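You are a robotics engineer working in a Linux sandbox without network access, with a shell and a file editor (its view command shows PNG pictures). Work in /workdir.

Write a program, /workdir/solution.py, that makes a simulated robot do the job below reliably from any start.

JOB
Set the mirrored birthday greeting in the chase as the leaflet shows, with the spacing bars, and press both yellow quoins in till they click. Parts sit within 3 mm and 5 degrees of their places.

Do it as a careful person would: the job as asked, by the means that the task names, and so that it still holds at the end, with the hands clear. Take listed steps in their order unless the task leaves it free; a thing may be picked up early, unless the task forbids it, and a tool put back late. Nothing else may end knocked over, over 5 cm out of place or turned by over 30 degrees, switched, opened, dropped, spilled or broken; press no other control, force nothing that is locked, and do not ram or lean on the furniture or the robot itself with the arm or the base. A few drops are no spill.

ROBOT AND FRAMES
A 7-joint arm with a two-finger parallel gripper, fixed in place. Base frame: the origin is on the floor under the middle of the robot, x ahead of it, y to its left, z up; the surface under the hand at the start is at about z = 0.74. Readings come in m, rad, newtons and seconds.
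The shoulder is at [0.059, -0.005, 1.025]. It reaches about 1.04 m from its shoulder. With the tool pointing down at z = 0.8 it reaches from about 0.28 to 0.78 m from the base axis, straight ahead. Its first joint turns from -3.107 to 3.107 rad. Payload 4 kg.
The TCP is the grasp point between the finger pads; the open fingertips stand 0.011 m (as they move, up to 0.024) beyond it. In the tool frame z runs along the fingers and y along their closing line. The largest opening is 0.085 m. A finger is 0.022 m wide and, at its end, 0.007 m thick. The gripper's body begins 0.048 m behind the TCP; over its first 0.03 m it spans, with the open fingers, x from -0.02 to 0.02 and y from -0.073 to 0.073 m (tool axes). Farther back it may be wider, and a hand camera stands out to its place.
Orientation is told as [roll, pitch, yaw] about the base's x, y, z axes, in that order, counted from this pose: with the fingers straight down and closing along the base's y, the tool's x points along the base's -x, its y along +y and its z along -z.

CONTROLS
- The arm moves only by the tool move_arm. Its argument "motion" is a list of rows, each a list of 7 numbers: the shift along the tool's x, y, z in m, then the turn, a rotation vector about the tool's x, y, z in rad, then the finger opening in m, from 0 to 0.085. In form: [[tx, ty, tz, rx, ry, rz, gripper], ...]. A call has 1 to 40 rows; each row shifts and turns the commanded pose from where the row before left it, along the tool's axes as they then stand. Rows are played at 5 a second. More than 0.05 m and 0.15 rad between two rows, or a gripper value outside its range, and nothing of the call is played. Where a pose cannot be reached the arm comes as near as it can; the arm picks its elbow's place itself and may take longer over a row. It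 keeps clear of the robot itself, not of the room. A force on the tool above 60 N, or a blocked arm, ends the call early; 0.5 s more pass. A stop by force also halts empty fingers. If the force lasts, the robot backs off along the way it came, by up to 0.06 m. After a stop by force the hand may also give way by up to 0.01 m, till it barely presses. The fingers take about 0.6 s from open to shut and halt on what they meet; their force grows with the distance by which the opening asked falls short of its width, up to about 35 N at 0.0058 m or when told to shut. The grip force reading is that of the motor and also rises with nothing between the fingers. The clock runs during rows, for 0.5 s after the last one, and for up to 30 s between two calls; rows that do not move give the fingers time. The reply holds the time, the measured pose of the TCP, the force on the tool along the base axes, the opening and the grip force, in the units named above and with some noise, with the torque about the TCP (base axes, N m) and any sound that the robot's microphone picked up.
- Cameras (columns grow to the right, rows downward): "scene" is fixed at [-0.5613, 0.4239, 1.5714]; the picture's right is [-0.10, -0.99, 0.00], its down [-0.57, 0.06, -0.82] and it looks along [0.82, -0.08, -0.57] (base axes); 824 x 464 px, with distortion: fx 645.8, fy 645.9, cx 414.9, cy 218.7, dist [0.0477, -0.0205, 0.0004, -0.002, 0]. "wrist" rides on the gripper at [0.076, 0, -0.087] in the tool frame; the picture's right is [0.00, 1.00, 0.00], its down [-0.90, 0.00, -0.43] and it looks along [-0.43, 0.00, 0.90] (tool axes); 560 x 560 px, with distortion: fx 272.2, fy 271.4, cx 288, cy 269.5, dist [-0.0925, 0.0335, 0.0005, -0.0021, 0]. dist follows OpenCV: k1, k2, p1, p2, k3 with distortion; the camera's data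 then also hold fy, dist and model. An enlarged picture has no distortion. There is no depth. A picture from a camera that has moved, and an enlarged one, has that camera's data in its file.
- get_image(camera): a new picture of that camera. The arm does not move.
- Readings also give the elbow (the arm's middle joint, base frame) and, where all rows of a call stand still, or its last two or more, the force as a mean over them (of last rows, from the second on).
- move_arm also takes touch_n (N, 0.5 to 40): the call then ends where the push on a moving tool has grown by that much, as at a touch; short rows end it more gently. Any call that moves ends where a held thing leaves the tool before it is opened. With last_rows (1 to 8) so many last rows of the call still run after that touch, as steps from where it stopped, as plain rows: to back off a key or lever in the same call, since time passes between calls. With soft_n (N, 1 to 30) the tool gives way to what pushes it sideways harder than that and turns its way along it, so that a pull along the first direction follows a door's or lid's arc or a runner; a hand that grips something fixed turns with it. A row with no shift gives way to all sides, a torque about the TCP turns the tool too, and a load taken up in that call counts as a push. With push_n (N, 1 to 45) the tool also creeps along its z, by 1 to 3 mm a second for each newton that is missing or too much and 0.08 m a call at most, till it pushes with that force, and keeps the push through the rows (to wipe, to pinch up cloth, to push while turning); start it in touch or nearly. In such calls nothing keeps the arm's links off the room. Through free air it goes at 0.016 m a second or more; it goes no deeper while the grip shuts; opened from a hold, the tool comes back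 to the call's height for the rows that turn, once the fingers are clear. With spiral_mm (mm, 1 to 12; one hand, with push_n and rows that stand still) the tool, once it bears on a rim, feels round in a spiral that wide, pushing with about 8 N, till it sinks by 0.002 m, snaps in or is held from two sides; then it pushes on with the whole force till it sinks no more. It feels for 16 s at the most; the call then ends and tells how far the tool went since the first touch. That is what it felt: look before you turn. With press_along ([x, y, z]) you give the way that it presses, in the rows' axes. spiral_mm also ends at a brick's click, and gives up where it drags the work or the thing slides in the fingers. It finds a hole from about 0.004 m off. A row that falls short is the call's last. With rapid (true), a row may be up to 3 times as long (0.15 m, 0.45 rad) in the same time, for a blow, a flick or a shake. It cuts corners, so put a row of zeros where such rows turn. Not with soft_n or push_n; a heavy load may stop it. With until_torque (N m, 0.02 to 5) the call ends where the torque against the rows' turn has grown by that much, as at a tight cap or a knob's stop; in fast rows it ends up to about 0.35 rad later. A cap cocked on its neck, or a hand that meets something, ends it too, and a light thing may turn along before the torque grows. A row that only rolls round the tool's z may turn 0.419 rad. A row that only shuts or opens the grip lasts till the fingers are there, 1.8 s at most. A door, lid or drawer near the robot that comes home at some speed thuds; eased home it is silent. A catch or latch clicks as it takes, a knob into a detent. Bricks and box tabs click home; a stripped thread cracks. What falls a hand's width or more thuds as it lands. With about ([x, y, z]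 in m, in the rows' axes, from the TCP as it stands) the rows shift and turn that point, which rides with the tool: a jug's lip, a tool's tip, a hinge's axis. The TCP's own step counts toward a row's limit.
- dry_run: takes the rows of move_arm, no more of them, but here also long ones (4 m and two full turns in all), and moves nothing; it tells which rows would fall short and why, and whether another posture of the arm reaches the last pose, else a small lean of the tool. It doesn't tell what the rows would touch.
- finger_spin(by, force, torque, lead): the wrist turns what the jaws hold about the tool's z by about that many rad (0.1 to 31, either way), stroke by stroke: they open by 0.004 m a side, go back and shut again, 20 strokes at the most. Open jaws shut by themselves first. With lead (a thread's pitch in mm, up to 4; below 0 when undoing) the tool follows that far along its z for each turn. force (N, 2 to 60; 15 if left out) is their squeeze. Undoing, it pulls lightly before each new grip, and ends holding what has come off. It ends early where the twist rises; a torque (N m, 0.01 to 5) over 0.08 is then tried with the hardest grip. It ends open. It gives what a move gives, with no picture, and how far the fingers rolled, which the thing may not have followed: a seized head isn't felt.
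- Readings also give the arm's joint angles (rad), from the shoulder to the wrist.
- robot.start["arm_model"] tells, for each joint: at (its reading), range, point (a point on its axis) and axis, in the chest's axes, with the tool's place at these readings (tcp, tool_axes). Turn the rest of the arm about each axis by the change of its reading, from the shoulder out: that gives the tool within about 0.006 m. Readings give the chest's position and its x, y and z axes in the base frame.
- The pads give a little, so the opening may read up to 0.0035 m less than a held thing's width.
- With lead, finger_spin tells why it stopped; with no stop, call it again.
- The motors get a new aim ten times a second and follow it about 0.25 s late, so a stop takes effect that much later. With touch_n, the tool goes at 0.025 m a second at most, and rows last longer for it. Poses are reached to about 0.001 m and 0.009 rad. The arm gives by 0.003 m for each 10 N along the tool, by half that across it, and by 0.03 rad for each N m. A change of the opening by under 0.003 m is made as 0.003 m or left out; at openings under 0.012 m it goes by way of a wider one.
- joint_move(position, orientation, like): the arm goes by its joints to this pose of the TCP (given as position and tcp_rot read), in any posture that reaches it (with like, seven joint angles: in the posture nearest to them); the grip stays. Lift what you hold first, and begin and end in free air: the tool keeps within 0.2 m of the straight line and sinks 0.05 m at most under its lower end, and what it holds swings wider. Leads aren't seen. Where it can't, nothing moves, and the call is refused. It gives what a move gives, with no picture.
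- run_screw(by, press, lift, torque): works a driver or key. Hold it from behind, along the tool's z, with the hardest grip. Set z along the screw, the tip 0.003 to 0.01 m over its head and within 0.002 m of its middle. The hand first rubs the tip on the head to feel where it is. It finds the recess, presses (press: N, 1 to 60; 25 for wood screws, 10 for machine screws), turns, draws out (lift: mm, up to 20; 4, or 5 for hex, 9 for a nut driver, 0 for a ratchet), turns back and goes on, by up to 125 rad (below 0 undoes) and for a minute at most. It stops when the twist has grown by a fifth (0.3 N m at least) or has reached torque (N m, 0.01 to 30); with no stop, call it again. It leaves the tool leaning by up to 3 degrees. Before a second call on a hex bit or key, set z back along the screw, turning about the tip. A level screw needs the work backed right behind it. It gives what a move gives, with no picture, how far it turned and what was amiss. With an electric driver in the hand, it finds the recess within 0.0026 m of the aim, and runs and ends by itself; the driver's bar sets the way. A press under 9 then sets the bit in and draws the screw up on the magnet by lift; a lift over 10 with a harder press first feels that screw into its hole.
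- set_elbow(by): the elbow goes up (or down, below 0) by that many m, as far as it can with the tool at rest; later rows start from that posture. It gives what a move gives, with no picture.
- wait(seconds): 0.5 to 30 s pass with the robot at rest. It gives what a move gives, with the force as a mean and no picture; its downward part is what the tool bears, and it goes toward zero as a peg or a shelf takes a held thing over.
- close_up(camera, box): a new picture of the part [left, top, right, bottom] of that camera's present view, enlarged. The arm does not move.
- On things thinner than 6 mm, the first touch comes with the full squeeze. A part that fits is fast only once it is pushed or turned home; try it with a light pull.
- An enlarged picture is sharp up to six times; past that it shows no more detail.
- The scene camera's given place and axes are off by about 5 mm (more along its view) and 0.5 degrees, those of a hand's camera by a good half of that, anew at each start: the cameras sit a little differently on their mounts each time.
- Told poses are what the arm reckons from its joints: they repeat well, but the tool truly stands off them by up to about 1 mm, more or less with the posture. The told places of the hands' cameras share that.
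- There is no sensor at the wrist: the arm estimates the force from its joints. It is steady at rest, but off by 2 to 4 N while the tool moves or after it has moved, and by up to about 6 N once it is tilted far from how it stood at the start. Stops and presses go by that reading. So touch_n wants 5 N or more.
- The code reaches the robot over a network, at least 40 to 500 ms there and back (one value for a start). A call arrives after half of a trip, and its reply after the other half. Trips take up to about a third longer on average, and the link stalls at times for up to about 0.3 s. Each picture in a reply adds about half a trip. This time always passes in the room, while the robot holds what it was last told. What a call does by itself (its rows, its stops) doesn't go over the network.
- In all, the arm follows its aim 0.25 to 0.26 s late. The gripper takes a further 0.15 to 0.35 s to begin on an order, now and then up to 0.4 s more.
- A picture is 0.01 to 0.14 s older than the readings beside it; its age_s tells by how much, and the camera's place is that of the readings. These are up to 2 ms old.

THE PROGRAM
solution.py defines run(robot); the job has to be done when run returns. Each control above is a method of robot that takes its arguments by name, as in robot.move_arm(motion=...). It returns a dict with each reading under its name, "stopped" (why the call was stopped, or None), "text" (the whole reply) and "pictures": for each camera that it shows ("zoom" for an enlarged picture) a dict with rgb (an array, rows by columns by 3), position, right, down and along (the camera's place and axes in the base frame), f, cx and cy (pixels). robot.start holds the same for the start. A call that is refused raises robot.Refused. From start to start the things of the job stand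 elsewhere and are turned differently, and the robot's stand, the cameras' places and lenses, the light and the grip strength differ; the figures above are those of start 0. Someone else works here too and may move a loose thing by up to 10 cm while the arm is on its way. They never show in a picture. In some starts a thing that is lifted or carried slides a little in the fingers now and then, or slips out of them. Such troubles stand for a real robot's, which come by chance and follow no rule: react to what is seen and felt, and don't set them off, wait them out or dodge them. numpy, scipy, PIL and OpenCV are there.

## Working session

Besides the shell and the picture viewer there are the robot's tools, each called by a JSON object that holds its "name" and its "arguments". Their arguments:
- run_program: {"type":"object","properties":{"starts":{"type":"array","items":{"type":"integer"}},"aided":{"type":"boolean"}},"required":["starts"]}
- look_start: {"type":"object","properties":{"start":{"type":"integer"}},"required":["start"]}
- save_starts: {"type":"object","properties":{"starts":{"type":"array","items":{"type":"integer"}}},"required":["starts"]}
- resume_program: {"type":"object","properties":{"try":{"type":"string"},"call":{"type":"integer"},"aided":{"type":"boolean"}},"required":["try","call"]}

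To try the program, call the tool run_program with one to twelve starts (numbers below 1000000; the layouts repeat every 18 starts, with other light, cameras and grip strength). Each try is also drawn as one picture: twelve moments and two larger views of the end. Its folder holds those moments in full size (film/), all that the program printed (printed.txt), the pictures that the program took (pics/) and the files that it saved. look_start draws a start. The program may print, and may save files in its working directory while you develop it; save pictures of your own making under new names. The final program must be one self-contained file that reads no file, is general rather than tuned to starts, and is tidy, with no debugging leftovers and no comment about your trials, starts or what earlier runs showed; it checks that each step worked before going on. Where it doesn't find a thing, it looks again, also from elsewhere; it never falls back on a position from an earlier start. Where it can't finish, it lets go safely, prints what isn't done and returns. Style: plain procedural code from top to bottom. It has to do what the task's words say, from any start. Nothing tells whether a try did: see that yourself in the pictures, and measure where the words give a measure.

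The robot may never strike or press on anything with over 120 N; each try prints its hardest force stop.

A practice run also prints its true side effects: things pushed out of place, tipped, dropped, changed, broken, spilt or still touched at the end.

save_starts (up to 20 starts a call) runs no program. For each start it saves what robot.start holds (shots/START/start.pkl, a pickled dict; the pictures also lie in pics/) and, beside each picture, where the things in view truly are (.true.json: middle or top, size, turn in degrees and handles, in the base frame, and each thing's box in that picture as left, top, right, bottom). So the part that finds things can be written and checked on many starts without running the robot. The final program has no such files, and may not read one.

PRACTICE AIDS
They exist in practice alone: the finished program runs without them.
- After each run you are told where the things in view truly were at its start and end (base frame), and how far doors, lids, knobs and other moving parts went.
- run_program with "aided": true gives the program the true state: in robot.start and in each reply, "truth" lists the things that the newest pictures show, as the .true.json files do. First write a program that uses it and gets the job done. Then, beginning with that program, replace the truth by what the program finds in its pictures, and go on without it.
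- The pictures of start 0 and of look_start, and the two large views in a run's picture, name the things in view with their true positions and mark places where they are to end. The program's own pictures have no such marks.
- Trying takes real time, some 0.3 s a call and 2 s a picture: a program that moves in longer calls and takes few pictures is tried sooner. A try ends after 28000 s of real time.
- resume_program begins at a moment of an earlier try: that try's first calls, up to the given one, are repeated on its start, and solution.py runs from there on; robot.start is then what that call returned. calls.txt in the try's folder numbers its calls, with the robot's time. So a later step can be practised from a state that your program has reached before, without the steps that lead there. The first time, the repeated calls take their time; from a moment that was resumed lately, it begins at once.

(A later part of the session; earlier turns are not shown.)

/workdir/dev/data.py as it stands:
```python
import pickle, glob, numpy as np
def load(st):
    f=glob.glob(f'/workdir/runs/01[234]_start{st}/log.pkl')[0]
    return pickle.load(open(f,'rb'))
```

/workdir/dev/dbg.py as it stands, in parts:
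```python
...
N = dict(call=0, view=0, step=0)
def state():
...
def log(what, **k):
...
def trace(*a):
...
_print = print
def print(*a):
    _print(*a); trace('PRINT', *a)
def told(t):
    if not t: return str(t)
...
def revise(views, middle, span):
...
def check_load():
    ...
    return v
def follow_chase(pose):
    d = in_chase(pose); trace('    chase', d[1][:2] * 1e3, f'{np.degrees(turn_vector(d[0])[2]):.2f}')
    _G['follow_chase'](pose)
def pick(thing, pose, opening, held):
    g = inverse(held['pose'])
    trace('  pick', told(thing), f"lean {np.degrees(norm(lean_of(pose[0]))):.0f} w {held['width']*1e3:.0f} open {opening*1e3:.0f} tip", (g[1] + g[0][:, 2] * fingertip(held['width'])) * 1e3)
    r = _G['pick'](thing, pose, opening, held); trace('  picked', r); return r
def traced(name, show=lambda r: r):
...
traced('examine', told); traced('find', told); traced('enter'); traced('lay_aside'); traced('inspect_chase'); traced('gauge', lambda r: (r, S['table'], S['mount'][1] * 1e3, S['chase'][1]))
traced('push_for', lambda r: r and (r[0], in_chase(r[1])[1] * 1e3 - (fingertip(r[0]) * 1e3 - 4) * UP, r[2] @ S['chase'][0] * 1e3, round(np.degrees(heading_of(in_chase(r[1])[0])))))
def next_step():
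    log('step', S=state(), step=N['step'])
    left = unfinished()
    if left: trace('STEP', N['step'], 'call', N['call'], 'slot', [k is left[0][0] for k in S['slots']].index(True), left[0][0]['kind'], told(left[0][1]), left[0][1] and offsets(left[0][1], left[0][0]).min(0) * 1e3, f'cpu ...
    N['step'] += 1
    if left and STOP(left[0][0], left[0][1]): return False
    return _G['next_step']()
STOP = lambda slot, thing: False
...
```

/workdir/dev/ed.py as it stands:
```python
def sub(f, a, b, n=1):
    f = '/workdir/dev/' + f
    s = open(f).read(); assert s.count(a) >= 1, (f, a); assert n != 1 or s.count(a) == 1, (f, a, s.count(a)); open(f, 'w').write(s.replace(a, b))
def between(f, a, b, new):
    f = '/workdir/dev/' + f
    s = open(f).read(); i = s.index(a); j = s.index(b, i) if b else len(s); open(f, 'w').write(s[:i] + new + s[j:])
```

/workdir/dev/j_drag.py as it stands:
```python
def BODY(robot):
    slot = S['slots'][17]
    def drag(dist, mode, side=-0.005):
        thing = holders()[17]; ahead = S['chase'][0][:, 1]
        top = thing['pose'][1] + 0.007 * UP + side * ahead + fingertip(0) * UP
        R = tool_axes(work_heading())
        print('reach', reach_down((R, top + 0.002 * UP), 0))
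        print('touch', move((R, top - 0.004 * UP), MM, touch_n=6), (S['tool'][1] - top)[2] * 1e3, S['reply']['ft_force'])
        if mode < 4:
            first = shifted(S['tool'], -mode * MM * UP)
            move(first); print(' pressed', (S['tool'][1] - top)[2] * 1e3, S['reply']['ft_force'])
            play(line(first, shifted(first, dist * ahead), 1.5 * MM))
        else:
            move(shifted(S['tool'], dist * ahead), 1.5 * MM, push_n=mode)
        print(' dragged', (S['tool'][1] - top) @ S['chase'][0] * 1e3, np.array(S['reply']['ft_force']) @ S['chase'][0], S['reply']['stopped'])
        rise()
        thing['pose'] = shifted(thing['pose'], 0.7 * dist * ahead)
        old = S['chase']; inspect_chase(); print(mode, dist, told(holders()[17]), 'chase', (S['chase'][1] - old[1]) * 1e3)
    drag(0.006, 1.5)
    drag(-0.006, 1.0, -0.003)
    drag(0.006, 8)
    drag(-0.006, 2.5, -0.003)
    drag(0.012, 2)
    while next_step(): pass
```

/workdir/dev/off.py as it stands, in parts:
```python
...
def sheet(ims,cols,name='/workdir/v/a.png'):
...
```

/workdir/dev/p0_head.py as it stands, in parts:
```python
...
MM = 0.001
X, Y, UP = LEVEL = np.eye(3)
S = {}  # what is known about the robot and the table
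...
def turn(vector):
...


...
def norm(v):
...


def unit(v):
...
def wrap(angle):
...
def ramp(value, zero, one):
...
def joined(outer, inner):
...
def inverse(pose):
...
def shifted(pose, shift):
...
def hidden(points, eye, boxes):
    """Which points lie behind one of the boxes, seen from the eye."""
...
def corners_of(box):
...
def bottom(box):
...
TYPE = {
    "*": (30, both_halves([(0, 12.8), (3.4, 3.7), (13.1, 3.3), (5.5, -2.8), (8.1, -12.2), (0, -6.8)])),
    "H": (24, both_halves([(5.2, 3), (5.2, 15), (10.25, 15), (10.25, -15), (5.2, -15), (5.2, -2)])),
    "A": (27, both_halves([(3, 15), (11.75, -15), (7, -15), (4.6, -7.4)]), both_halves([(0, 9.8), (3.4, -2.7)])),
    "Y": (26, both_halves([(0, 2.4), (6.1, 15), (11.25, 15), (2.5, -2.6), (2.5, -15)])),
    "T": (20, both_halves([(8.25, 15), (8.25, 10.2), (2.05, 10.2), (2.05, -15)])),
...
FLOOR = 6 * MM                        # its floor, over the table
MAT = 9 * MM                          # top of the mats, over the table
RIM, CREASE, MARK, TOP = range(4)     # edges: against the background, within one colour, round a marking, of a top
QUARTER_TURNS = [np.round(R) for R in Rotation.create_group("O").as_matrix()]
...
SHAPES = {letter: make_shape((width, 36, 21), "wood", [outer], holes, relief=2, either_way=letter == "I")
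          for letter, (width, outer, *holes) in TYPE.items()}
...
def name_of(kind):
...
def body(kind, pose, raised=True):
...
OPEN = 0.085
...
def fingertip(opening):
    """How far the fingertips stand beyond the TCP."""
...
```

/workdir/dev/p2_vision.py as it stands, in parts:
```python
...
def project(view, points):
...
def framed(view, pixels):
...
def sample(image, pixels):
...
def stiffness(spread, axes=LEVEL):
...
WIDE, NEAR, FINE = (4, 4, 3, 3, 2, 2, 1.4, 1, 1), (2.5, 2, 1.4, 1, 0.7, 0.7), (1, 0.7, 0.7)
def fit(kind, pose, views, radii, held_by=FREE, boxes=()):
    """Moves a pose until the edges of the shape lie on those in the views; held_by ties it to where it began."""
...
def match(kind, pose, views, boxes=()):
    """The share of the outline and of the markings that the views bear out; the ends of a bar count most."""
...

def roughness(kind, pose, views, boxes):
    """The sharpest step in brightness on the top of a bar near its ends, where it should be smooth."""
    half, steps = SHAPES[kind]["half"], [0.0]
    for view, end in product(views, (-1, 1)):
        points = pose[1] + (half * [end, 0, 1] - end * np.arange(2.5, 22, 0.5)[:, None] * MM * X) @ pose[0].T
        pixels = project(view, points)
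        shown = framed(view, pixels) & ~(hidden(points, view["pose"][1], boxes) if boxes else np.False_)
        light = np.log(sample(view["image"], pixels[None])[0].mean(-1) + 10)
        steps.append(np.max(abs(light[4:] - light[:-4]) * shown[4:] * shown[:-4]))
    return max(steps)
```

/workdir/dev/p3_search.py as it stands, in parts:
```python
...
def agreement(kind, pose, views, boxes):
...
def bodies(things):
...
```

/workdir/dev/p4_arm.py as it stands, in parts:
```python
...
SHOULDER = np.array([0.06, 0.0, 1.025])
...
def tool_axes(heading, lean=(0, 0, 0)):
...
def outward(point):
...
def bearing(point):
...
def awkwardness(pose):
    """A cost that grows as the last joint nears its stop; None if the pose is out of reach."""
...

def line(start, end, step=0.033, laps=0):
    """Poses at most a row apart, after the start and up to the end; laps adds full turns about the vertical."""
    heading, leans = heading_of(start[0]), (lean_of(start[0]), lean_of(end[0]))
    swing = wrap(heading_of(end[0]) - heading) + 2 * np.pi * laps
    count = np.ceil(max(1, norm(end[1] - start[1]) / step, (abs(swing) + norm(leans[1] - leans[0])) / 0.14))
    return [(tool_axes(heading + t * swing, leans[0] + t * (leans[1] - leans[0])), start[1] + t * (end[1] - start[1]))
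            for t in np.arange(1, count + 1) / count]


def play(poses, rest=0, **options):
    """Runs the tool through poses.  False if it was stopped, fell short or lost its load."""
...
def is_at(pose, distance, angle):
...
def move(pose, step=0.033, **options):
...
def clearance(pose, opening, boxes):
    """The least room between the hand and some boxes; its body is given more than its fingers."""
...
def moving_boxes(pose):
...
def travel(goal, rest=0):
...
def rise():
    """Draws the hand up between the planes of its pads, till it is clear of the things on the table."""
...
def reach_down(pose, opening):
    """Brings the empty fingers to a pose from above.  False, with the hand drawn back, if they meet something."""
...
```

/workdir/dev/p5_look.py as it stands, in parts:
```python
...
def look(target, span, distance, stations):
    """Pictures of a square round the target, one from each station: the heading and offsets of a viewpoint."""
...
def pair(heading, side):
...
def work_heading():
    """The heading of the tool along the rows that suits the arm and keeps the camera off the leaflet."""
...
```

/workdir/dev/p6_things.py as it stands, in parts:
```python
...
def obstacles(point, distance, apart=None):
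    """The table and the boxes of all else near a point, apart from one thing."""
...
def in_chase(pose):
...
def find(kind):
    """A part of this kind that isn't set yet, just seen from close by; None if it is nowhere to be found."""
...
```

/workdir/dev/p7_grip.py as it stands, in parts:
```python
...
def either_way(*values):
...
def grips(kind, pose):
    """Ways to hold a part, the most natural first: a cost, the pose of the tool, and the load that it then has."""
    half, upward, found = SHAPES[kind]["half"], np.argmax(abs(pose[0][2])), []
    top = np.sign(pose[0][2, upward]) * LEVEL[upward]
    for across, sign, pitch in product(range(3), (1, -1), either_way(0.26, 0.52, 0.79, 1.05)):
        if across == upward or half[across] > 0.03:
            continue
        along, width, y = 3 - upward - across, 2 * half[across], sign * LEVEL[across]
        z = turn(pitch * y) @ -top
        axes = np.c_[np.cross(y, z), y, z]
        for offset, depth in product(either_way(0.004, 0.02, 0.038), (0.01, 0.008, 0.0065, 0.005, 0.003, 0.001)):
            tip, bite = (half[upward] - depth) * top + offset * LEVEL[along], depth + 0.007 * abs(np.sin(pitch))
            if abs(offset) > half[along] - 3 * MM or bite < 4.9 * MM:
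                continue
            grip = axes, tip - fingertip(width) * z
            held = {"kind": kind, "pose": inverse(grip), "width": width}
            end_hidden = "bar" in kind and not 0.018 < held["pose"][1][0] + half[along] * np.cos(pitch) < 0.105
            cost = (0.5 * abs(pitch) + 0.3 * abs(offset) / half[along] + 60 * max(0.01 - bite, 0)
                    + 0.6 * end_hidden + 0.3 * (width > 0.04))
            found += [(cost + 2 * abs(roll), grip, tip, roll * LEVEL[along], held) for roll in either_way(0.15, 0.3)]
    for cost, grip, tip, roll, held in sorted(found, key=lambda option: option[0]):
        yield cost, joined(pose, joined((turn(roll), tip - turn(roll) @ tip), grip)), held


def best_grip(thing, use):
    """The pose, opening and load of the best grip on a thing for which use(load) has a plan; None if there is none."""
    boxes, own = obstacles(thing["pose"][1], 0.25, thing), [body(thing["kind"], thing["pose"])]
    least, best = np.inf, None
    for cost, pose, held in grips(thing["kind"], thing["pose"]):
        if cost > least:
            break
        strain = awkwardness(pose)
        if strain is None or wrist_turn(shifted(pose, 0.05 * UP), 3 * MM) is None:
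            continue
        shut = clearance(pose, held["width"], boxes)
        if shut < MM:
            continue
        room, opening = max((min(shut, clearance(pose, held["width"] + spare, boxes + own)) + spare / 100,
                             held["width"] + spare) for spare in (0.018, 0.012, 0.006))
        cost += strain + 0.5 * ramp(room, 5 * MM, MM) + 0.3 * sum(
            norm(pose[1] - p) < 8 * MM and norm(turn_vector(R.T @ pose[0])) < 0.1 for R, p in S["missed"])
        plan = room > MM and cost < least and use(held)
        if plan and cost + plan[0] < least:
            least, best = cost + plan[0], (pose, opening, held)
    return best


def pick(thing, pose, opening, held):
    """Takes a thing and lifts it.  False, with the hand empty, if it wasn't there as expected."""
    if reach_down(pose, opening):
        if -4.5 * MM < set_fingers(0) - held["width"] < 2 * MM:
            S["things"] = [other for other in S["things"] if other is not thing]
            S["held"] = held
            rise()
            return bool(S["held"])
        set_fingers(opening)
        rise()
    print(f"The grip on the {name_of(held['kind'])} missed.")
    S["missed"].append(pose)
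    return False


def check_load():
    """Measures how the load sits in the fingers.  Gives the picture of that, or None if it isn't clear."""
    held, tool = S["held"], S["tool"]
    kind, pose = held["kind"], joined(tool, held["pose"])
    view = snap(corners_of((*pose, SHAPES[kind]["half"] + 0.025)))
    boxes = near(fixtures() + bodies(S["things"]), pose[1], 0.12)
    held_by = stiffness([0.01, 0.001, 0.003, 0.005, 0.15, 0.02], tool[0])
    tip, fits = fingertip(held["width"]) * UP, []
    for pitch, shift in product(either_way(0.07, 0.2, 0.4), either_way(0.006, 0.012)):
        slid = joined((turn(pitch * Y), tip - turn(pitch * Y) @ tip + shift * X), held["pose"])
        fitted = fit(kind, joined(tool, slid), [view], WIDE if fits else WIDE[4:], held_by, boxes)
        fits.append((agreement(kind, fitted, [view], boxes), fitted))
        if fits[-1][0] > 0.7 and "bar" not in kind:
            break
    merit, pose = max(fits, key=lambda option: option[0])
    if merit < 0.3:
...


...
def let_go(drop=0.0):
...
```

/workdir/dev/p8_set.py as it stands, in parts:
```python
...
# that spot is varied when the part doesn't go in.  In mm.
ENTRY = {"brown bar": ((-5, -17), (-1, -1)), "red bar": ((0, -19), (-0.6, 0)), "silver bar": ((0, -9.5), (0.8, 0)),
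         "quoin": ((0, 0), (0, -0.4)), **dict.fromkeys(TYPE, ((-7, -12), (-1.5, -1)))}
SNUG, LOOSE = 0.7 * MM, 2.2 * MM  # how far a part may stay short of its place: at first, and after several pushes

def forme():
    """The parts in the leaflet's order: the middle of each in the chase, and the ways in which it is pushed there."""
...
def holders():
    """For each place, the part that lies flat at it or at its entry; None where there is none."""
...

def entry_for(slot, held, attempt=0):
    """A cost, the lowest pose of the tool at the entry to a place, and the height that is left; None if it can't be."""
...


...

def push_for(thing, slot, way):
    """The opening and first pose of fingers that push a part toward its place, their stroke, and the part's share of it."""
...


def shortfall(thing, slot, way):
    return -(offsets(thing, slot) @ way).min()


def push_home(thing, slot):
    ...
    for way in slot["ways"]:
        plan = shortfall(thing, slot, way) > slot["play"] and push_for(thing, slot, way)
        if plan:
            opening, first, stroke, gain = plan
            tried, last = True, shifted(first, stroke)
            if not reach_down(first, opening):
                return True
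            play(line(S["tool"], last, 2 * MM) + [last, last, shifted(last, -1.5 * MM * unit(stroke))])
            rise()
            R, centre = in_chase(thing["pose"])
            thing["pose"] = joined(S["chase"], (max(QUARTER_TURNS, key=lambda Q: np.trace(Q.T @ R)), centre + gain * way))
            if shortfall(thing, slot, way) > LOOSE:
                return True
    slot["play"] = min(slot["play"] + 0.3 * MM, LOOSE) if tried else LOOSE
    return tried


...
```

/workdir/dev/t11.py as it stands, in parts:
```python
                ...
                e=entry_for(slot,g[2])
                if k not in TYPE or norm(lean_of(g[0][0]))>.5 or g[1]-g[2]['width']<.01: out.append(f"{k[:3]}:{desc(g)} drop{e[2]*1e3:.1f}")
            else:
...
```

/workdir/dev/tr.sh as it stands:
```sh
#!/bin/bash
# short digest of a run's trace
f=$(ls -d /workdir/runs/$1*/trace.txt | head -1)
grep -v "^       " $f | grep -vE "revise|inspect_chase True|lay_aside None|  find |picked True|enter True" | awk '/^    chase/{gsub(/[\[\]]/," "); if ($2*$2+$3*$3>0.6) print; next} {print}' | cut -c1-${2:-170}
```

```bash
cd /workdir/dev; python3 - <<'EOF'
from ed import *
between('p2_vision.py', 'def roughness', None, '''def roughness(kind, pose, views, boxes):
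    """The sharpest step in brightness on the top of a long bar near its ends, where it should be smooth."""
    half, steps = SHAPES[kind]["half"], [0.0]
    for view, end in product(views, (-1, 1)) if half[0] > 0.05 else ():
        points = pose[1] + (half * [end, 0, 1] - end * np.arange(2.5, 22, 0.5)[:, None] * MM * X) @ pose[0].T
        pixels = project(view, points)
        shown = framed(view, pixels) & ~(hidden(points, view["pose"][1], boxes) if boxes else np.False_)
        light = np.log(sample(view["image"], pixels[None])[0].mean(-1) + 10)
        steps.append(np.max(abs(light[4:] - light[:-4]) * shown[4:] * shown[:-4]))
    return max(steps)
''')
sub('p7_grip.py', '''        fits.append((agreement(kind, fitted, [view], boxes), fitted))
''', '''        doubt = 0.3 * ramp(roughness(kind, fitted, [view], boxes), 0.2, 0.5) + 0.04 * bool(pitch or shift)
        fits.append((agreement(kind, fitted, [view], boxes) - doubt, fitted))
''')
sub('p7_grip.py', "+ 0.3 * abs(offset) / half[along] +", "+ (0.3 + 3 * (kind == \"silver bar\")) * abs(offset) / half[along] +")
between('p8_set.py', 'ENTRY = {', 'SNUG, LOOSE', '''ENTRY = {"brown bar": ((-5, -17), (-1, -1)), "red bar": ((1.1, -19), (-0.6, 0)), "silver bar": ((1, -15), (0.8, 0)),
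         "quoin": ((0, -0.5), (0, 0.4)), **dict.fromkeys(TYPE, ((-7, -12), (-1.5, -1)))}
# A part that fits closely is led in along one side of its gap: that side, the tilt toward it, and the height
# of the part's leading edge over the floor while it moves up to that side.
GUIDE = {"red bar": (X, 0.0, 0.0175), "silver bar": (X, 0.07, 0.009), "quoin": (-Y, 0.3, 0.0115)}
''')
between('p8_set.py', 'def entry_for', 'def push_for', '''def way_in(held, seated, drop):
    """Poses of the tool from over the chase down to a drop above the pose that would seat the load on the floor."""
    way, tilt, height = GUIDE.get(held["kind"], (0 * X, 0.0, drop))
    half, ahead, level = SHAPES[held["kind"]]["half"], S["chase"][0] @ way, shifted(seated, height * UP)
    rim = joined(seated, held["pose"])[1] + abs(half @ way) * ahead + (WALL - FLOOR - half[2]) * UP
    lean = turn(tilt * np.cross(UP, ahead))
    leaning = joined((lean, rim - lean @ rim), level)
    apart = shifted(leaning, -2.5 * MM * ahead)
    return [shifted(apart, (0.027 - height) * UP), apart, leaning, level, shifted(seated, drop * UP)]


def entry_for(slot, held, attempt=0):
    """A cost and the way in for a load at the entry to a place, as deep as the fingers can go; None if there is none."""
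    entry, step = np.array(ENTRY[slot["kind"]]) * MM
    middle = slot["place"] + [*(entry + attempt * step), 0]
    boxes, options = obstacles(joined(S["chase"], (LEVEL, middle))[1], 0.2), []
    for twin in SHAPES[slot["kind"]]["same"]:
        seated = joined(S["chase"], joined((twin, middle), inverse(held["pose"])))
        strain = awkwardness(seated) if seated[0][2, 2] < -0.8 else None
        drops = list(takewhile(
            lambda drop: all(clearance(shifted(seated, drop * UP), held["width"] + spare, boxes) > 0.6 * MM for spare in (3 * MM, 0)),
            np.r_[9.5:5:-0.5, 4.5:0:-1] * MM if strain is not None else ()))
        poses = drops and way_in(held, seated, drops[-1])
        if poses and awkwardness(poses[0]) is not None and clearance(poses[1], held["width"], boxes) > 0:
            lined_up = held is S["held"] and is_at(poses[0], 0.03, 0.6)
            options.append((strain + 50 * drops[-1] - lined_up, poses))
    return min(options, key=lambda option: option[0], default=None)


def line_up(slot, attempt):
    """Brings the load over its entry, by a picture that shows both it and the chase.  Gives the way in, or None."""
    plan = entry_for(slot, S["held"], attempt)
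    for _ in range(3):
        view = plan and travel(plan[1][0], rest=1) and check_load()
        if not view:
            return None
        boxes = bodies(S["things"]) + moving_boxes(S["tool"])[-1:]
        chase = fit("chase", S["chase"], [view], NEAR, stiffness([MM, MM, 1e-5, 1e-4, 1e-4, 0.003]), boxes)
        if match("chase", chase, [view], boxes) < 0.25:
            return None
        follow_chase(chase)
        plan = entry_for(slot, S["held"], attempt)
        if plan and is_at(plan[1][0], 5 * MM, 0.05):
            return move(plan[1][0]) and plan[1]
    return None


def enter(slot):
    """Lowers the load into the chase at the entry to its place and lets go.  False if it doesn't go in."""
    held = S["held"]
    for attempt in either_way(1, 2):
        poses = line_up(slot, attempt)
        if not poses:
            return False
        play([pose for a, b in zip(poses, poses[1:]) if b[1] is not a[1] for pose in line(a, b, 2 * MM, 0.04)], touch_n=9)
        if S["held"] and "bar" in held["kind"]:
            check_load()
        if not S["held"]:
            return False
        underside = np.sort(corners_of(body(held["kind"], joined(S["tool"], held["pose"]), False))[:, 2])[:4] - S["table"]
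        if underside.max() < WALL - 2 * MM and underside.mean() < WALL - 3 * MM:
            let_go(underside.mean() - FLOOR)
            return True
        print(f"The {name_of(held['kind'])} caught on its way in.")
        if not rise():
            return False
    return False


''')
sub('p8_set.py', " if b[1] is not a[1] for pose in line(a, b, 2 * MM, 0.04)]", " if norm(b[1] - a[1]) > 0.1 * MM\n              for pose in line(a, b, 2 * MM, 0.04)]")
sub('p0_head.py', "MAT = 9 * MM ", "WALL = 20 * MM                        # top of its walls, over the table\nMAT = 9 * MM ")
sub('p4_arm.py', "def line(start, end, step=0.033, laps=0):", "def line(start, end, step=0.033, angle=0.14, laps=0):")
sub('p4_arm.py', "norm(leans[1] - leans[0])) / 0.14))", "norm(leans[1] - leans[0])) / angle))")
s=open('j_drag.py').read()
s=s.replace("    slot = S['slots'][17]\n","    while not holders()[17] and next_step(): pass\n").replace('side=-0.005','side=0')
s=s[:s.index('    drag(0.006, 1.5)')]+'''    drag(0.007, 1.5)
    drag(-0.006, 1.0)
    drag(0.006, 8)
    drag(-0.006, 2.5)
    drag(0.008, 2)
    while next_step(): pass
RES = ('019', 37)
'''
open('j_drag.py','w').write(s)
sub('t11.py', "drop{e[2]*1e3:.1f}", "drop{(bottom(body(k,joined(e[1][-1],g[2]['pose']),False))-.746)*1e3:.1f}")
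EOF
python3 t11.py 21 22 | sed 's/ | /\n    /g'; ./mk.sh dbg.py j_drag.py
```

```text
21 7s H:lean0 w36+6 tip[0 0 1] drop0.5
    bro:lean0 w12+18 tip[ 0  0 -3] drop0.5
    red:lean1 w16+18 tip[ 0 38 -1] drop9.0
    sil:lean3 w14+18 tip[ 0  0 -1] drop9.0
    push silver bar[0. 1.] NONE
    quo:lean1 w16+18 tip[ 0  0 -2] drop8.0
    quo:STAGE 2>1 lean30 w48+18 tip[ 0  4 -2] r0.39
22 6s bro:lean22 w12+6 tip[38  0  2] drop0.5
    Y:STAGE 2>1 lean19 w26+18 tip[ 0  0 -4] r0.67
    red:lean0 w16+18 tip[ 0 38 -1] drop9.0
    sil:lean15 w14+18 tip[0 0 2] drop8.5
    push silver bar[0. 1.] NONE
    quo:STAGE 1>0 lean26 w48+18 tip[ 0 -2  4] r0.69
    quo:STAGE 2>1 lean27 w48+18 tip[ 0  4 -2] r0.55
1755 /workdir/solution.py
```

{"name": "resume_program", "arguments": {"try": "019_start21", "call": 633}}

```text
start 21: the program ran to its end; ended at 2249 s after 540 calls; force stops 0; side effects: none; picture: runs/021_start21/film.png
truly, at the start (base frame, m): steel chase middle [0.425, 0.381, 0.75], turned 34.0 degrees; star block middle [0.502, 0.018, 0.752], turned -26.0 degrees; letter h block middle [0.158, 0.572, 0.761], turned -48.0 degrees; letter a block middle [0.098, 0.585, 0.761], turned 29.0 degrees; letter p block middle [0.136, 0.449, 0.761], turned -145.0 degrees; letter p block middle [0.539, -0.015, 0.752], turned -56.0 degrees; letter y block middle [0.261, 0.573, 0.761], turned 28.0 degrees; star block middle [0.286, 0.633, 0.757], turned 19.0 degrees; letter b block middle [0.321, 0.528, 0.761], turned 158.0 degrees; letter i block middle [0.086, 0.489, 0.761], turned 15.0 degrees; letter r block middle [0.602, 0.002, 0.761], turned 46.0 degrees; letter t block middle [0.129, 0.528, 0.761], turned -148.0 degrees; letter h block middle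 [0.133, 0.677, 0.761], turned -11.0 degrees; letter d block middle [0.461, 0.163, 0.761], turned 51.0 degrees; letter a block middle [0.186, 0.477, 0.761], turned -180.0 degrees; letter y block middle [0.217, 0.647, 0.761], turned -39.0 degrees
truly, at the end (base frame, m): steel chase middle [0.425, 0.381, 0.75], turned 34.0 degrees; star block middle [0.471, 0.461, 0.758], turned 34.0 degrees; letter h block middle [0.449, 0.446, 0.758], turned 34.0 degrees; letter a block middle [0.428, 0.432, 0.758], turned 34.0 degrees; letter p block middle [0.391, 0.406, 0.758], turned 34.0 degrees; letter p block middle [0.408, 0.418, 0.758], turned 34.0 degrees; letter y block middle [0.374, 0.336, 0.758], turned 34.0 degrees; star block middle [0.348, 0.377, 0.758], turned 34.0 degrees; letter b block middle [0.501, 0.424, 0.758], turned 34.0 degrees; letter i block middle [0.487, 0.414, 0.758], turned 35.0 degrees; letter r block middle [0.471, 0.403, 0.758], turned 34.0 degrees; letter t block middle [0.264, 0.514, 0.761], turned 60.0 degrees; letter h block middle [0.441, 0.377, 0.758], turned 34.0 degrees; letter d block middle [0.42, 0.362, 0.758], turned 34.0 degrees; letter a block middle [0.399, 0.347, 0.758], turned 34.0 degrees; letter y block middle [0.371, 0.393, 0.758], turned 34.0 degrees
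The letter T caught on its way in.
The letter T caught on its way in.
The letter T caught on its way in.
The letter T caught on its way in.
The letter T caught on its way in.
The letter T caught on its way in.
The letter T caught on its way in.
The letter T caught on its way in.
The letter T caught on its way in.
The letter T caught on its way in.
The letter T caught on its way in.
The letter T caught on its way in.
The letter T caught on its way in.
The letter T caught on its way in.
The letter T caught on its way in.
The letter T caught on its way in.
The letter T caught on its way in.
The letter T caught on its way in.
The letter T caught on its way in.
The letter T caught on its way in.
The letter T caught on its way in.
The letter T caught on its way in.
The letter T caught on its way in.
The letter T caught on its way in.
The letter T caught on its way in.
The letter T caught on its way in.
The letter T caught on its way in.
The letter T caught on its way in.
The letter T caught on its way in.
The letter T caught on its way in.
The letter T caught on its way in.
The letter T caught on its way in.
The letter T caught on its way in.
The letter T caught on its way in.
The letter T caught on its way in.
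The letter T caught on its way in.
The letter T caught on its way in.
The letter T caught on its way in.
The letter T caught on its way in.
The letter T caught on its way in.
The letter T caught on its way in.
The letter T caught on its way in.
The letter T caught on its way in.
The letter T caught on its way in.
The letter T caught on its way in.
The letter T caught on its way in.
The letter T caught on its way in.
The letter T caught on its way in.
The letter T caught on its way in.
The letter T caught on its way in.
Traceback (most recent call last):
  File "solution.py", line 1724, in run
    if robot.start['time_s'] > 5: resume(robot); BODY(robot)
                                                 ~~~~^^^^^^^
  File "solution.py", line 1749, in BODY
    drag(0.007, 1.5)
    ~~~~^^^^^^^^^^^^
  File "solution.py", line 1735, in drag
    top = thing['pose'][1] + 0.007 * UP + side * ahead + fingertip(0) * UP
          ~~~~~^^^^^^^^
TypeError: 'NoneType' object is not subscriptable

steps 55 calls 1173 views 137 cpu 51
```

```bash
cd /workdir/dev; ./tr.sh 021 | head -42 | cut -c1-150; grep -m2 "revise" ../runs/021*/trace.txt | cut -c1-900; ls ../runs/021*/film | head -20; sed -n '633,636p' ../runs/021*/calls.txt;  sed -n '633p' ../runs/019*/calls.txt
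```

```text
RESUME /workdir/runs/019_start21/log.pkl 37
STEP 37 call 634 slot 17 silver bar None None cpu 1
  examine sil:0.87 at(630.2,186.9,16.0) y133.9 t3
  pick sil:0.87 at(630.2,186.9,16.0) y133.9 t3 lean 3 w 14 open 32 tip [ 0.  0. -1.]
    load 2 True shift [-0.23  0.42 -0.78] turn [ 0.   -0.79  0.13]
  enter False
    load 3 True shift [ 0.07  0.15 -0.48] turn [-0.    0.25  0.04]
STEP 38 call 655 slot 7 brown bar bro:0.96 in(9.3,15.1,3.0) y179.6 t0 [ 0.27 -1.22 -0.02] cpu 3
  push_for None
  push_for (0, array([ 89.75, -42.77,  16.49]), array([ 0.  , 10.17, -0.  ]), 180)
STEP 39 call 663 slot 9 I I:1.00 in(70.7,-13.7,6.5) y-0.1 t0 [ 0.21 -5.32 -0.01] cpu 4
  push_for (0, array([ 77.72, -45.22,  16.49]), array([ 0.  ,  8.61, -0.  ]), -90)
STEP 40 call 672 slot 10 R R:1.01 in(51.0,-32.4,6.5) y-6.7 t0 [ -4.12 -25.51  -0.01] cpu 5
  push_for (0, array([ 51.05, -61.45,  16.49]), array([-0.  , 28.85, -0.  ]), 180)
  push_for None
STEP 41 call 680 slot 10 R R:1.02 in(50.5,-8.1,6.5) y-0.1 t0 [-2.5   0.25 -0.01] cpu 6
  push_for None
  examine None
  examine T:0.79 at(130.9,525.1,20.4) y-148.2 t0
  pick T:0.79 at(130.9,525.1,20.4) y-148.2 t0 lean 15 w 36 open 54 tip [0. 0. 4.]
    load 18 True shift [-0.63  0.29  0.96] turn [-0.    0.37  0.08]
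PRINT The letter T caught on its way in.
    load 19 True shift [ 0.28  0.08 -0.32] turn [ 0.    0.05 -0.03]
PRINT The letter T caught on its way in.
    load 20 True shift [ 0.02 -0.02 -0.28] turn [-0.    0.1   0.02]
PRINT The letter T caught on its way in.
    load 21 True shift [-0.53  0.24  0.26] turn [ 0.01 -0.16 -0.05]
PRINT The letter T caught on its way in.
  enter False
    load 22 True shift [ 0.58 -0.09  0.08] turn [ 0.    0.05 -0.06]
    chase  0.84 0.23  0.00
STEP 42 call 727 slot 10 R R:1.04 in(50.5,-8.2,6.5) y-0.1 t0 [-2.5   0.19 -0.01] cpu 11
  push_for None
  examine T:0.86 at(264.7,512.4,20.3) y60.2 t0
  pick T:0.86 at(264.7,512.4,20.3) y60.2 t0 lean 15 w 36 open 54 tip [0. 0. 4.]
    load 27 True shift [-0.13  0.25  0.18] turn [ 0.    0.71 -0.01]
PRINT The letter T caught on its way in.
    load 28 True shift [-0.34  0.06 -0.13] turn [ 0.   -0.33  0.01]
PRINT The letter T caught on its way in.
    load 29 True shift [-0.21 -0.24 -0.14] turn [ 0.    0.15 -0.05]
PRINT The letter T caught on its way in.
    load 30 True shift [ 0.2   0.58 -0.04] turn [ 0.   -0.01  0.07]
    revise [0, 1] 0.30 0.2s 23 > 23 quo:0.89 at(525.4,140.1,18.4) y46.5 t1 | sil:0.87 at(630.2,186.9,16.0) y133.9 t3
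    revise [4, 5] 0.27 1.2s 23 > 22 H:1.03 in(56.9,39.8,6.5) y0.1 t0 | *:1.01 in(83.8,39.8,6.5) y-0.1 t0 | red:0.98 in(-89.2,16.1,3.0) y-179.9 t0 | H:0.96 in(10.4,-13.8,6.5) y-0.9 t0 | bro:0.96 in(9.3,15.1,3.0) y179.6 t0 | A:0.95 in(31.2,39.8,6.5) y-0.4 t0 | I:0.93 in(70.8,-13.5,6.5) y-0.7 t0 | Y:0.91 in(-37.6,39.7,6.5) y0.1 t0 | P:0.90 in(7.1,39.8,6.5) y-0.2 t0 | B:0.90 in(87.8,-13.8,6.5) y-0.4 t0 | *:0.86 in(-65.2,39.5,7.9) y-0.3 t1 | R:0.78 in(51.9,-32.4,7.3) y-6.5 t5 | Y:0.78 in(-66.6,-8.7,7.9) y-0.3 t0 | P:0.77 in(-14.3,39.6,7.8) y-0.5 t2 | D:0.72 in(-14.7,-13.6,7.8) y-0.6 t1 | A:0.70 in(-39.8,-13.7,7.7) y-0.4 t2
00_581s.png
01_647s.png
02_764s.png
03_851s.png
04_945s.png
05_1104s.png
06_1225s.png
07_1434s.png
08_1592s.png
09_1769s.png
10_2065s.png
11_2249s.png
633 1334.8 s close_up
634 1336.2 s wait
635 1340.1 s move_arm
636 1341.5 s set_elbow
633 1334.7 s close_up
```

```bash
cd /workdir/dev; cat > t16.py <<'EOF'
exec(open('/workdir/dev/off.py').read())
for st in range(18,36):
    D=pickle.load(open(f'old/things{st}.pkl','rb')); S.update(D); S.update(table=.74,slots=forme(),missed=[],clicks=[],held=None,opening=OPEN)
    o=[]
    for t in S['things']:
        if 'bar' in t['kind']:
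            R,c=t['pose']; a=R[:,np.argmax(SHAPES[t['kind']]['half'])]
            o.append(f"{t['kind'][:3]} r{norm((c-SHOULDER)[:2]):.2f} a{np.degrees(np.arccos(abs(a@outward(c)))):.0f} z{(c[2]-.74)*1e3:.0f} t{np.degrees(np.arccos(abs(R[2,2]))):.0f}")
    R,c=S['chase']
    print(st,' | '.join(sorted(o)),f"| chase r{norm((c-SHOULDER)[:2]):.2f} y{np.degrees(wrap(np.arctan2(R[1,1],R[0,1])-bearing(c))):.0f} | max r {max(norm((t['pose'][1]-SHOULDER)[:2]) for t in S['things'] if 'bar' not in t['kind']):.2f} min {min(norm((t['pose'][1]-SHOULDER)[:2]) for t in S['things']):.2f}")
EOF
python3 t16.py
```

```text
18 bro r0.76 a56 z16 t2 | red r0.63 a57 z16 t8 | sil r0.72 a55 z16 t1 | chase r0.57 y-91 | max r 0.78 min 0.42
19 bro r0.66 a44 z15 t3 | red r0.55 a33 z16 t2 | chase r0.46 y-82 | max r 0.64 min 0.26
20 bro r0.73 a84 z16 t7 | red r0.66 a13 z6 t2 | sil r0.64 a66 z16 t2 | chase r0.56 y68 | max r 0.77 min 0.44
21 bro r0.66 a50 z16 t0 | red r0.52 a67 z16 t1 | sil r0.60 a64 z16 t3 | chase r0.53 y78 | max r 0.68 min 0.39
22 bro r0.85 a63 z7 t0 | red r0.64 a56 z16 t0 | sil r0.75 a53 z16 t2 | chase r0.59 y-74 | max r 0.71 min 0.46
23 bro r0.80 a85 z13 t8 | red r0.73 a61 z17 t2 | sil r0.74 a61 z15 t1 | chase r0.64 y7 | max r 0.77 min 0.31
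24 bro r0.66 a50 z16 t1 | red r0.53 a50 z18 t89 | sil r0.62 a49 z16 t0 | chase r0.48 y65 | max r 0.65 min 0.18
25 bro r0.64 a54 z16 t1 | red r0.49 a15 z8 t89 | sil r0.59 a53 z16 t1 | chase r0.44 y9 | max r 0.64 min 0.18
26 bro r0.69 a57 z16 t1 | red r0.54 a63 z16 t2 | sil r0.62 a60 z16 t2 | chase r0.55 y155 | max r 0.65 min 0.38
27 bro r0.74 a14 z13 t5 | red r0.55 a18 z7 t2 | sil r0.62 a60 z16 t2 | chase r0.53 y-0 | max r 0.67 min 0.37
28 bro r0.62 a84 z17 t5 | red r0.48 a59 z18 t86 | sil r0.56 a57 z17 t5 | chase r0.47 y3 | max r 0.62 min 0.36
29 bro r0.76 a55 z16 t4 | red r0.59 a25 z17 t2 | sil r0.85 a63 z7 t8 | chase r0.57 y15 | max r 0.74 min 0.42
30 bro r0.72 a46 z15 t2 | red r0.56 a82 z16 t2 | sil r0.66 a55 z15 t2 | chase r0.52 y114 | max r 0.68 min 0.42
31 bro r0.75 a17 z13 t5 | red r0.56 a69 z17 t2 | sil r0.65 a66 z16 t2 | chase r0.58 y-9 | max r 0.73 min 0.43
32 bro r0.69 a66 z16 t2 | red r0.56 a70 z17 t2 | sil r0.64 a66 z16 t2 | chase r0.57 y-82 | max r 0.73 min 0.44
33 bro r0.65 a54 z16 t1 | red r0.42 a25 z15 t90 | sil r0.56 a57 z15 t2 | chase r0.46 y-135 | max r 0.68 min 0.37
34 bro r0.69 a56 z16 t1 | red r0.52 a12 z16 t1 | sil r0.64 a56 z16 t0 | chase r0.54 y112 | max r 0.70 min 0.37
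35 bro r0.82 a49 z7 t2 | red r0.72 a39 z16 t3 | sil r0.69 a59 z16 t1 | chase r0.56 y7 | max r 0.73 min 0.42
```

```bash
cd /workdir/dev; cat > t17.py <<'EOF'
exec(open('/workdir/dev/off.py').read())
ims=[]
for st in map(int,sys.argv[1:]):
    D=pickle.load(open(f'old/things{st}.pkl','rb')); S.update(D)
    im=np.full((560,560,3),255,np.uint8); mid=S['chase'][1]
    px=lambda p: np.int32(np.c_[280-(p[:,1]-mid[1])*520, 300-(p[:,0]-mid[0])*520])
    def box(b,col,w=-1): cv2.drawContours(im,[cv2.convexHull(px(corners_of(b)))],0,col,w)
    for m in S['mats']: box(m,(150,200,150))
    for m in S['tall']: box(m,(200,200,200),2)
    box(body('chase',S['chase']),(90,90,90))
    for t in S['things']: box(body(t['kind'],t['pose']),dict(wood=(90,160,210),red=(0,0,220),brown=(20,50,110),grey=(160,160,160),yellow=(0,220,240))[SHAPES[t['kind']]['colour']])
    c=tuple(map(int,px(SHOULDER[None])[0])); cv2.circle(im,c,5,0,-1); cv2.circle(im,c,int(.72*520),(255,0,0),1); cv2.putText(im,str(st),(5,20),0,.7,0,2); ims.append(im)
sheet(ims,3)
EOF
python3 t17.py 29 22 35 23 24 25
```

```text
(no output)
```

View /workdir/v/a.png

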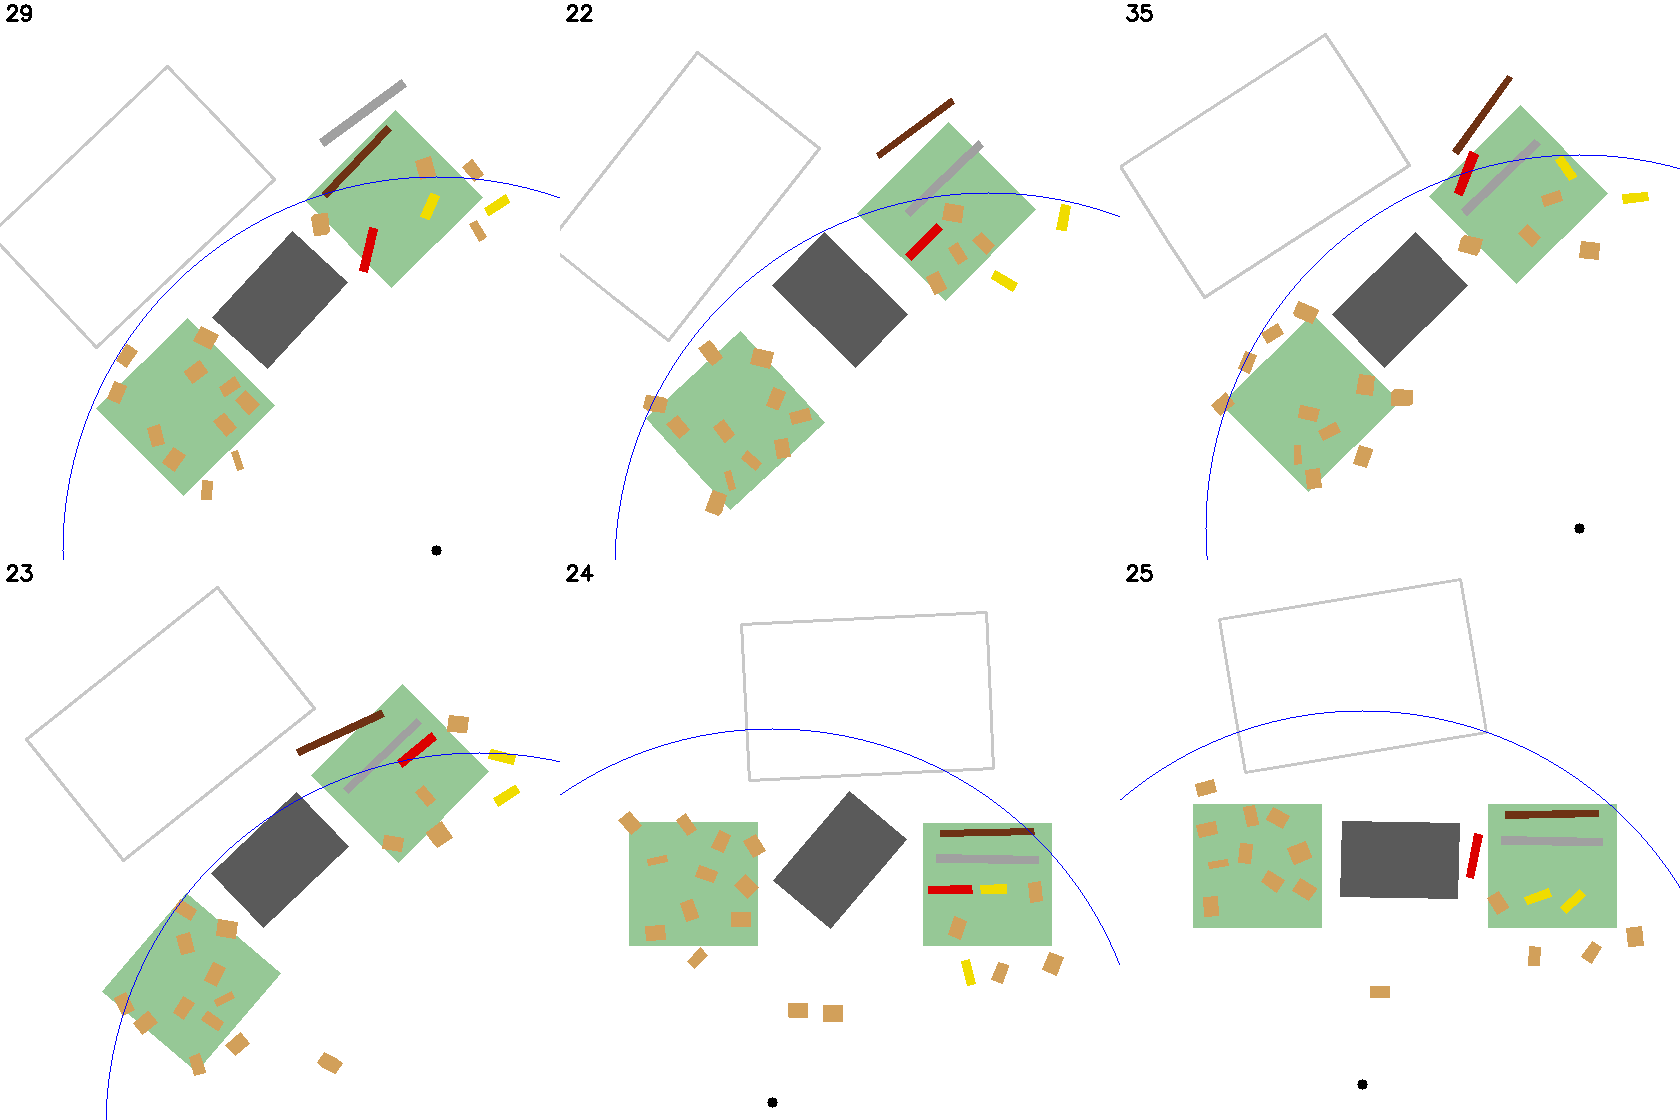

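```bash
cd /workdir/dev; python3 - <<'EOF'
from ed import *
between('p7_grip.py', '        for offset, depth in product(', 'def best_grip', '''        for offset, depth in product(either_way(0.004, 0.02, 0.038), np.array([10, 8, 6.5, 5, 3, 1.5, 0, -1.4]) * MM):
            tip, bite = (half[upward] - depth) * top + offset * LEVEL[along], depth + 0.009 * abs(np.sin(pitch))
            if abs(offset) > half[along] - 3 * MM or bite < 4.9 * MM:
                continue
            grip = axes, tip - fingertip(width) * z
            load = inverse(grip)
            end_hidden = "bar" in kind and not 0.018 < load[1][0] + half[along] * np.cos(pitch) < 0.105
            cost = (0.5 * abs(pitch) + (3 if kind == "silver bar" else 0.3) * abs(offset) / half[along]
                    + 60 * max(0.01 - bite, 0) + 0.6 * end_hidden + 0.3 * (width > 0.04))
            found += [(cost + 2 * abs(roll), grip, tip, roll * LEVEL[along],
                       {"kind": kind, "pose": load, "width": width, "askew": abs(roll)})
                      for roll in either_way(0.15, 0.3, 0.4)]
    for cost, grip, tip, roll, held in sorted(found, key=lambda option: option[0]):
        yield cost, joined(pose, joined((turn(roll), tip - turn(roll) @ tip), grip)), held


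''')
sub('p7_grip.py', '''- held["width"] < 2 * MM:''', '''- held["width"] < 2 * MM + 0.014 * held["askew"]:''')
sub('p8_set.py', '''    for twin in SHAPES[slot["kind"]]["same"]:
        seated''', '''    for twin in SHAPES[slot["kind"]]["same"] if held["askew"] < 0.2 else ():
        seated''')
sub('p8_set.py', '''def shortfall(''', '''def drag_for(thing, slot, way):
    """The same for closed fingertips that bear on a bar and draw it along, till there is room for a push."""
    length = (slot["place"] - in_chase(thing["pose"])[1]) @ way - 7 * MM
    ahead, top = S["chase"][0] @ way, S["table"] + FLOOR + 2 * SHAPES[slot["kind"]]["half"][2]
    first = tool_axes(work_heading()), thing["pose"][1] * [1, 1, 0] + (top + fingertip(0) + 2 * MM) * UP
    return (0, first, length * ahead, length) if slot["kind"] == "silver bar" and length > MM else None


def shortfall(''')
sub('p8_set.py', '''        plan = shortfall(thing, slot, way) > slot["play"] and push_for(thing, slot, way)
        if plan:
            opening, first, stroke, gain = plan
            tried, last = True, shifted(first, stroke)
            if not reach_down(first, opening):
                return True
            play(line(S["tool"], last, 2 * MM) + [last, last, shifted(last, -1.5 * MM * unit(stroke))])
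            rise()
            R, centre = in_chase(thing["pose"])
            thing["pose"] = joined(S["chase"], (max(QUARTER_TURNS, key=lambda Q: np.trace(Q.T @ R)), centre + gain * way))
            if shortfall(thing, slot, way) > LOOSE:
                return True
''', '''        if shortfall(thing, slot, way) <= slot["play"]:
            continue
        push = push_for(thing, slot, way)
        plan = push or drag_for(thing, slot, way)
        if not plan:
            continue
        tried, (opening, first, stroke, gain) = True, plan
        if not reach_down(first, opening):
            return True
        if not push:
            move(shifted(first, -6 * MM * UP), MM, touch_n=6)
            first = shifted(S["tool"], -(1.5 + 0.3 * slot["steps"]) * MM * UP)
        last = shifted(first, stroke)
        play([first] + line(first, last, 2 * MM) + [last, last, shifted(last, -1.5 * MM * unit(stroke) * bool(push))])
        rise()
        R, centre = in_chase(thing["pose"])
        thing["pose"] = joined(S["chase"], (max(QUARTER_TURNS, key=lambda Q: np.trace(Q.T @ R)), centre + gain * way))
        if shortfall(thing, slot, way) > LOOSE:
            return True
''')
between('p6_things.py', '            follow_chase(pose)\n', '            return True\n        follow_chase(find', '''            follow_chase(pose)
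            before, count = list(S["things"]), sum(map(bool, holders()))
            revise(views, pose[1], 0.27)
            if sum(map(bool, holders())) < count:
                S["things"] = before
                revise(views + look(pose[1], 0.27, 0.25, pair(work_heading() + np.pi, 0.3)), pose[1], 0.27)
''')
sub('dbg.py', "    _print(*a); trace('PRINT', *a)\n", "    _print(*a); trace('PRINT', *a); N['prints'] = N.get('prints', 0) + 1\n")
sub('dbg.py', "    if left and STOP(left[0][0], left[0][1]): return False", "    if left and STOP(left[0][0], left[0][1]) or N.get('prints', 0) > 12 or N['step'] > 70: return False")
sub('dbg.py', "traced('push_for',", "traced('drag_for', lambda r: r and r[3]); traced('take')\ntraced('push_for',")
sub('dbg.py', "open {opening*1e3:.0f} tip\"", "open {opening*1e3:.0f} askew {held['askew']} tip\"")
EOF
sed -i 's/|picked True|enter True"/|picked True|enter True|take True"/' tr.sh
python3 t11.py 29 22 23 35 | sed 's/ | /\n    /g' | grep -E "sil|bro|^[0-9]"
cat > j_bars.py <<'EOF'
def next_step():
    log('step', S=state(), step=0)
    for kind in ('red bar', 'brown bar', 'silver bar', 'quoin'):
        t = find(kind); print(told(t))
    return False
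EOF
./mk.sh dbg.py j_bars.py
```

```text
29 9s H:STAGE 1>1 lean2 w21+18 tip[-2  0  0] r0.70
    bro:lean15 w12+18 tip[0 0 2] drop0.5
    sil:STAGE 0>0 lean33 w14+12 tip[20  0  6] r0.85
    push silver bar[0. 1.] NONE
22 11s bro:STAGE 0>0 lean22 w12+12 tip[38  0  4] r0.85
    sil:lean15 w14+18 tip[0 0 2] drop8.5
    push silver bar[0. 1.] NONE
23 10s *:STAGE 2>1 lean25 w36+18 tip[ 0  0 -5] r0.57
    bro:STAGE 0>0 lean17 w12+12 tip[38  0 -1] r0.80
    sil:lean15 w14+18 tip[0 0 2] drop8.5
    push silver bar[0. 1.] NONE
35 13s P:STAGE 1>1 lean1 w21+18 tip[-3  0  0] r0.71
    bro:lean29 w12+18 tip[0 0 6] drop0.5
    sil:lean1 w14+18 tip[ 0  0 -1] drop9.0
    push silver bar[0. 1.] NONE
1757 /workdir/solution.py
```

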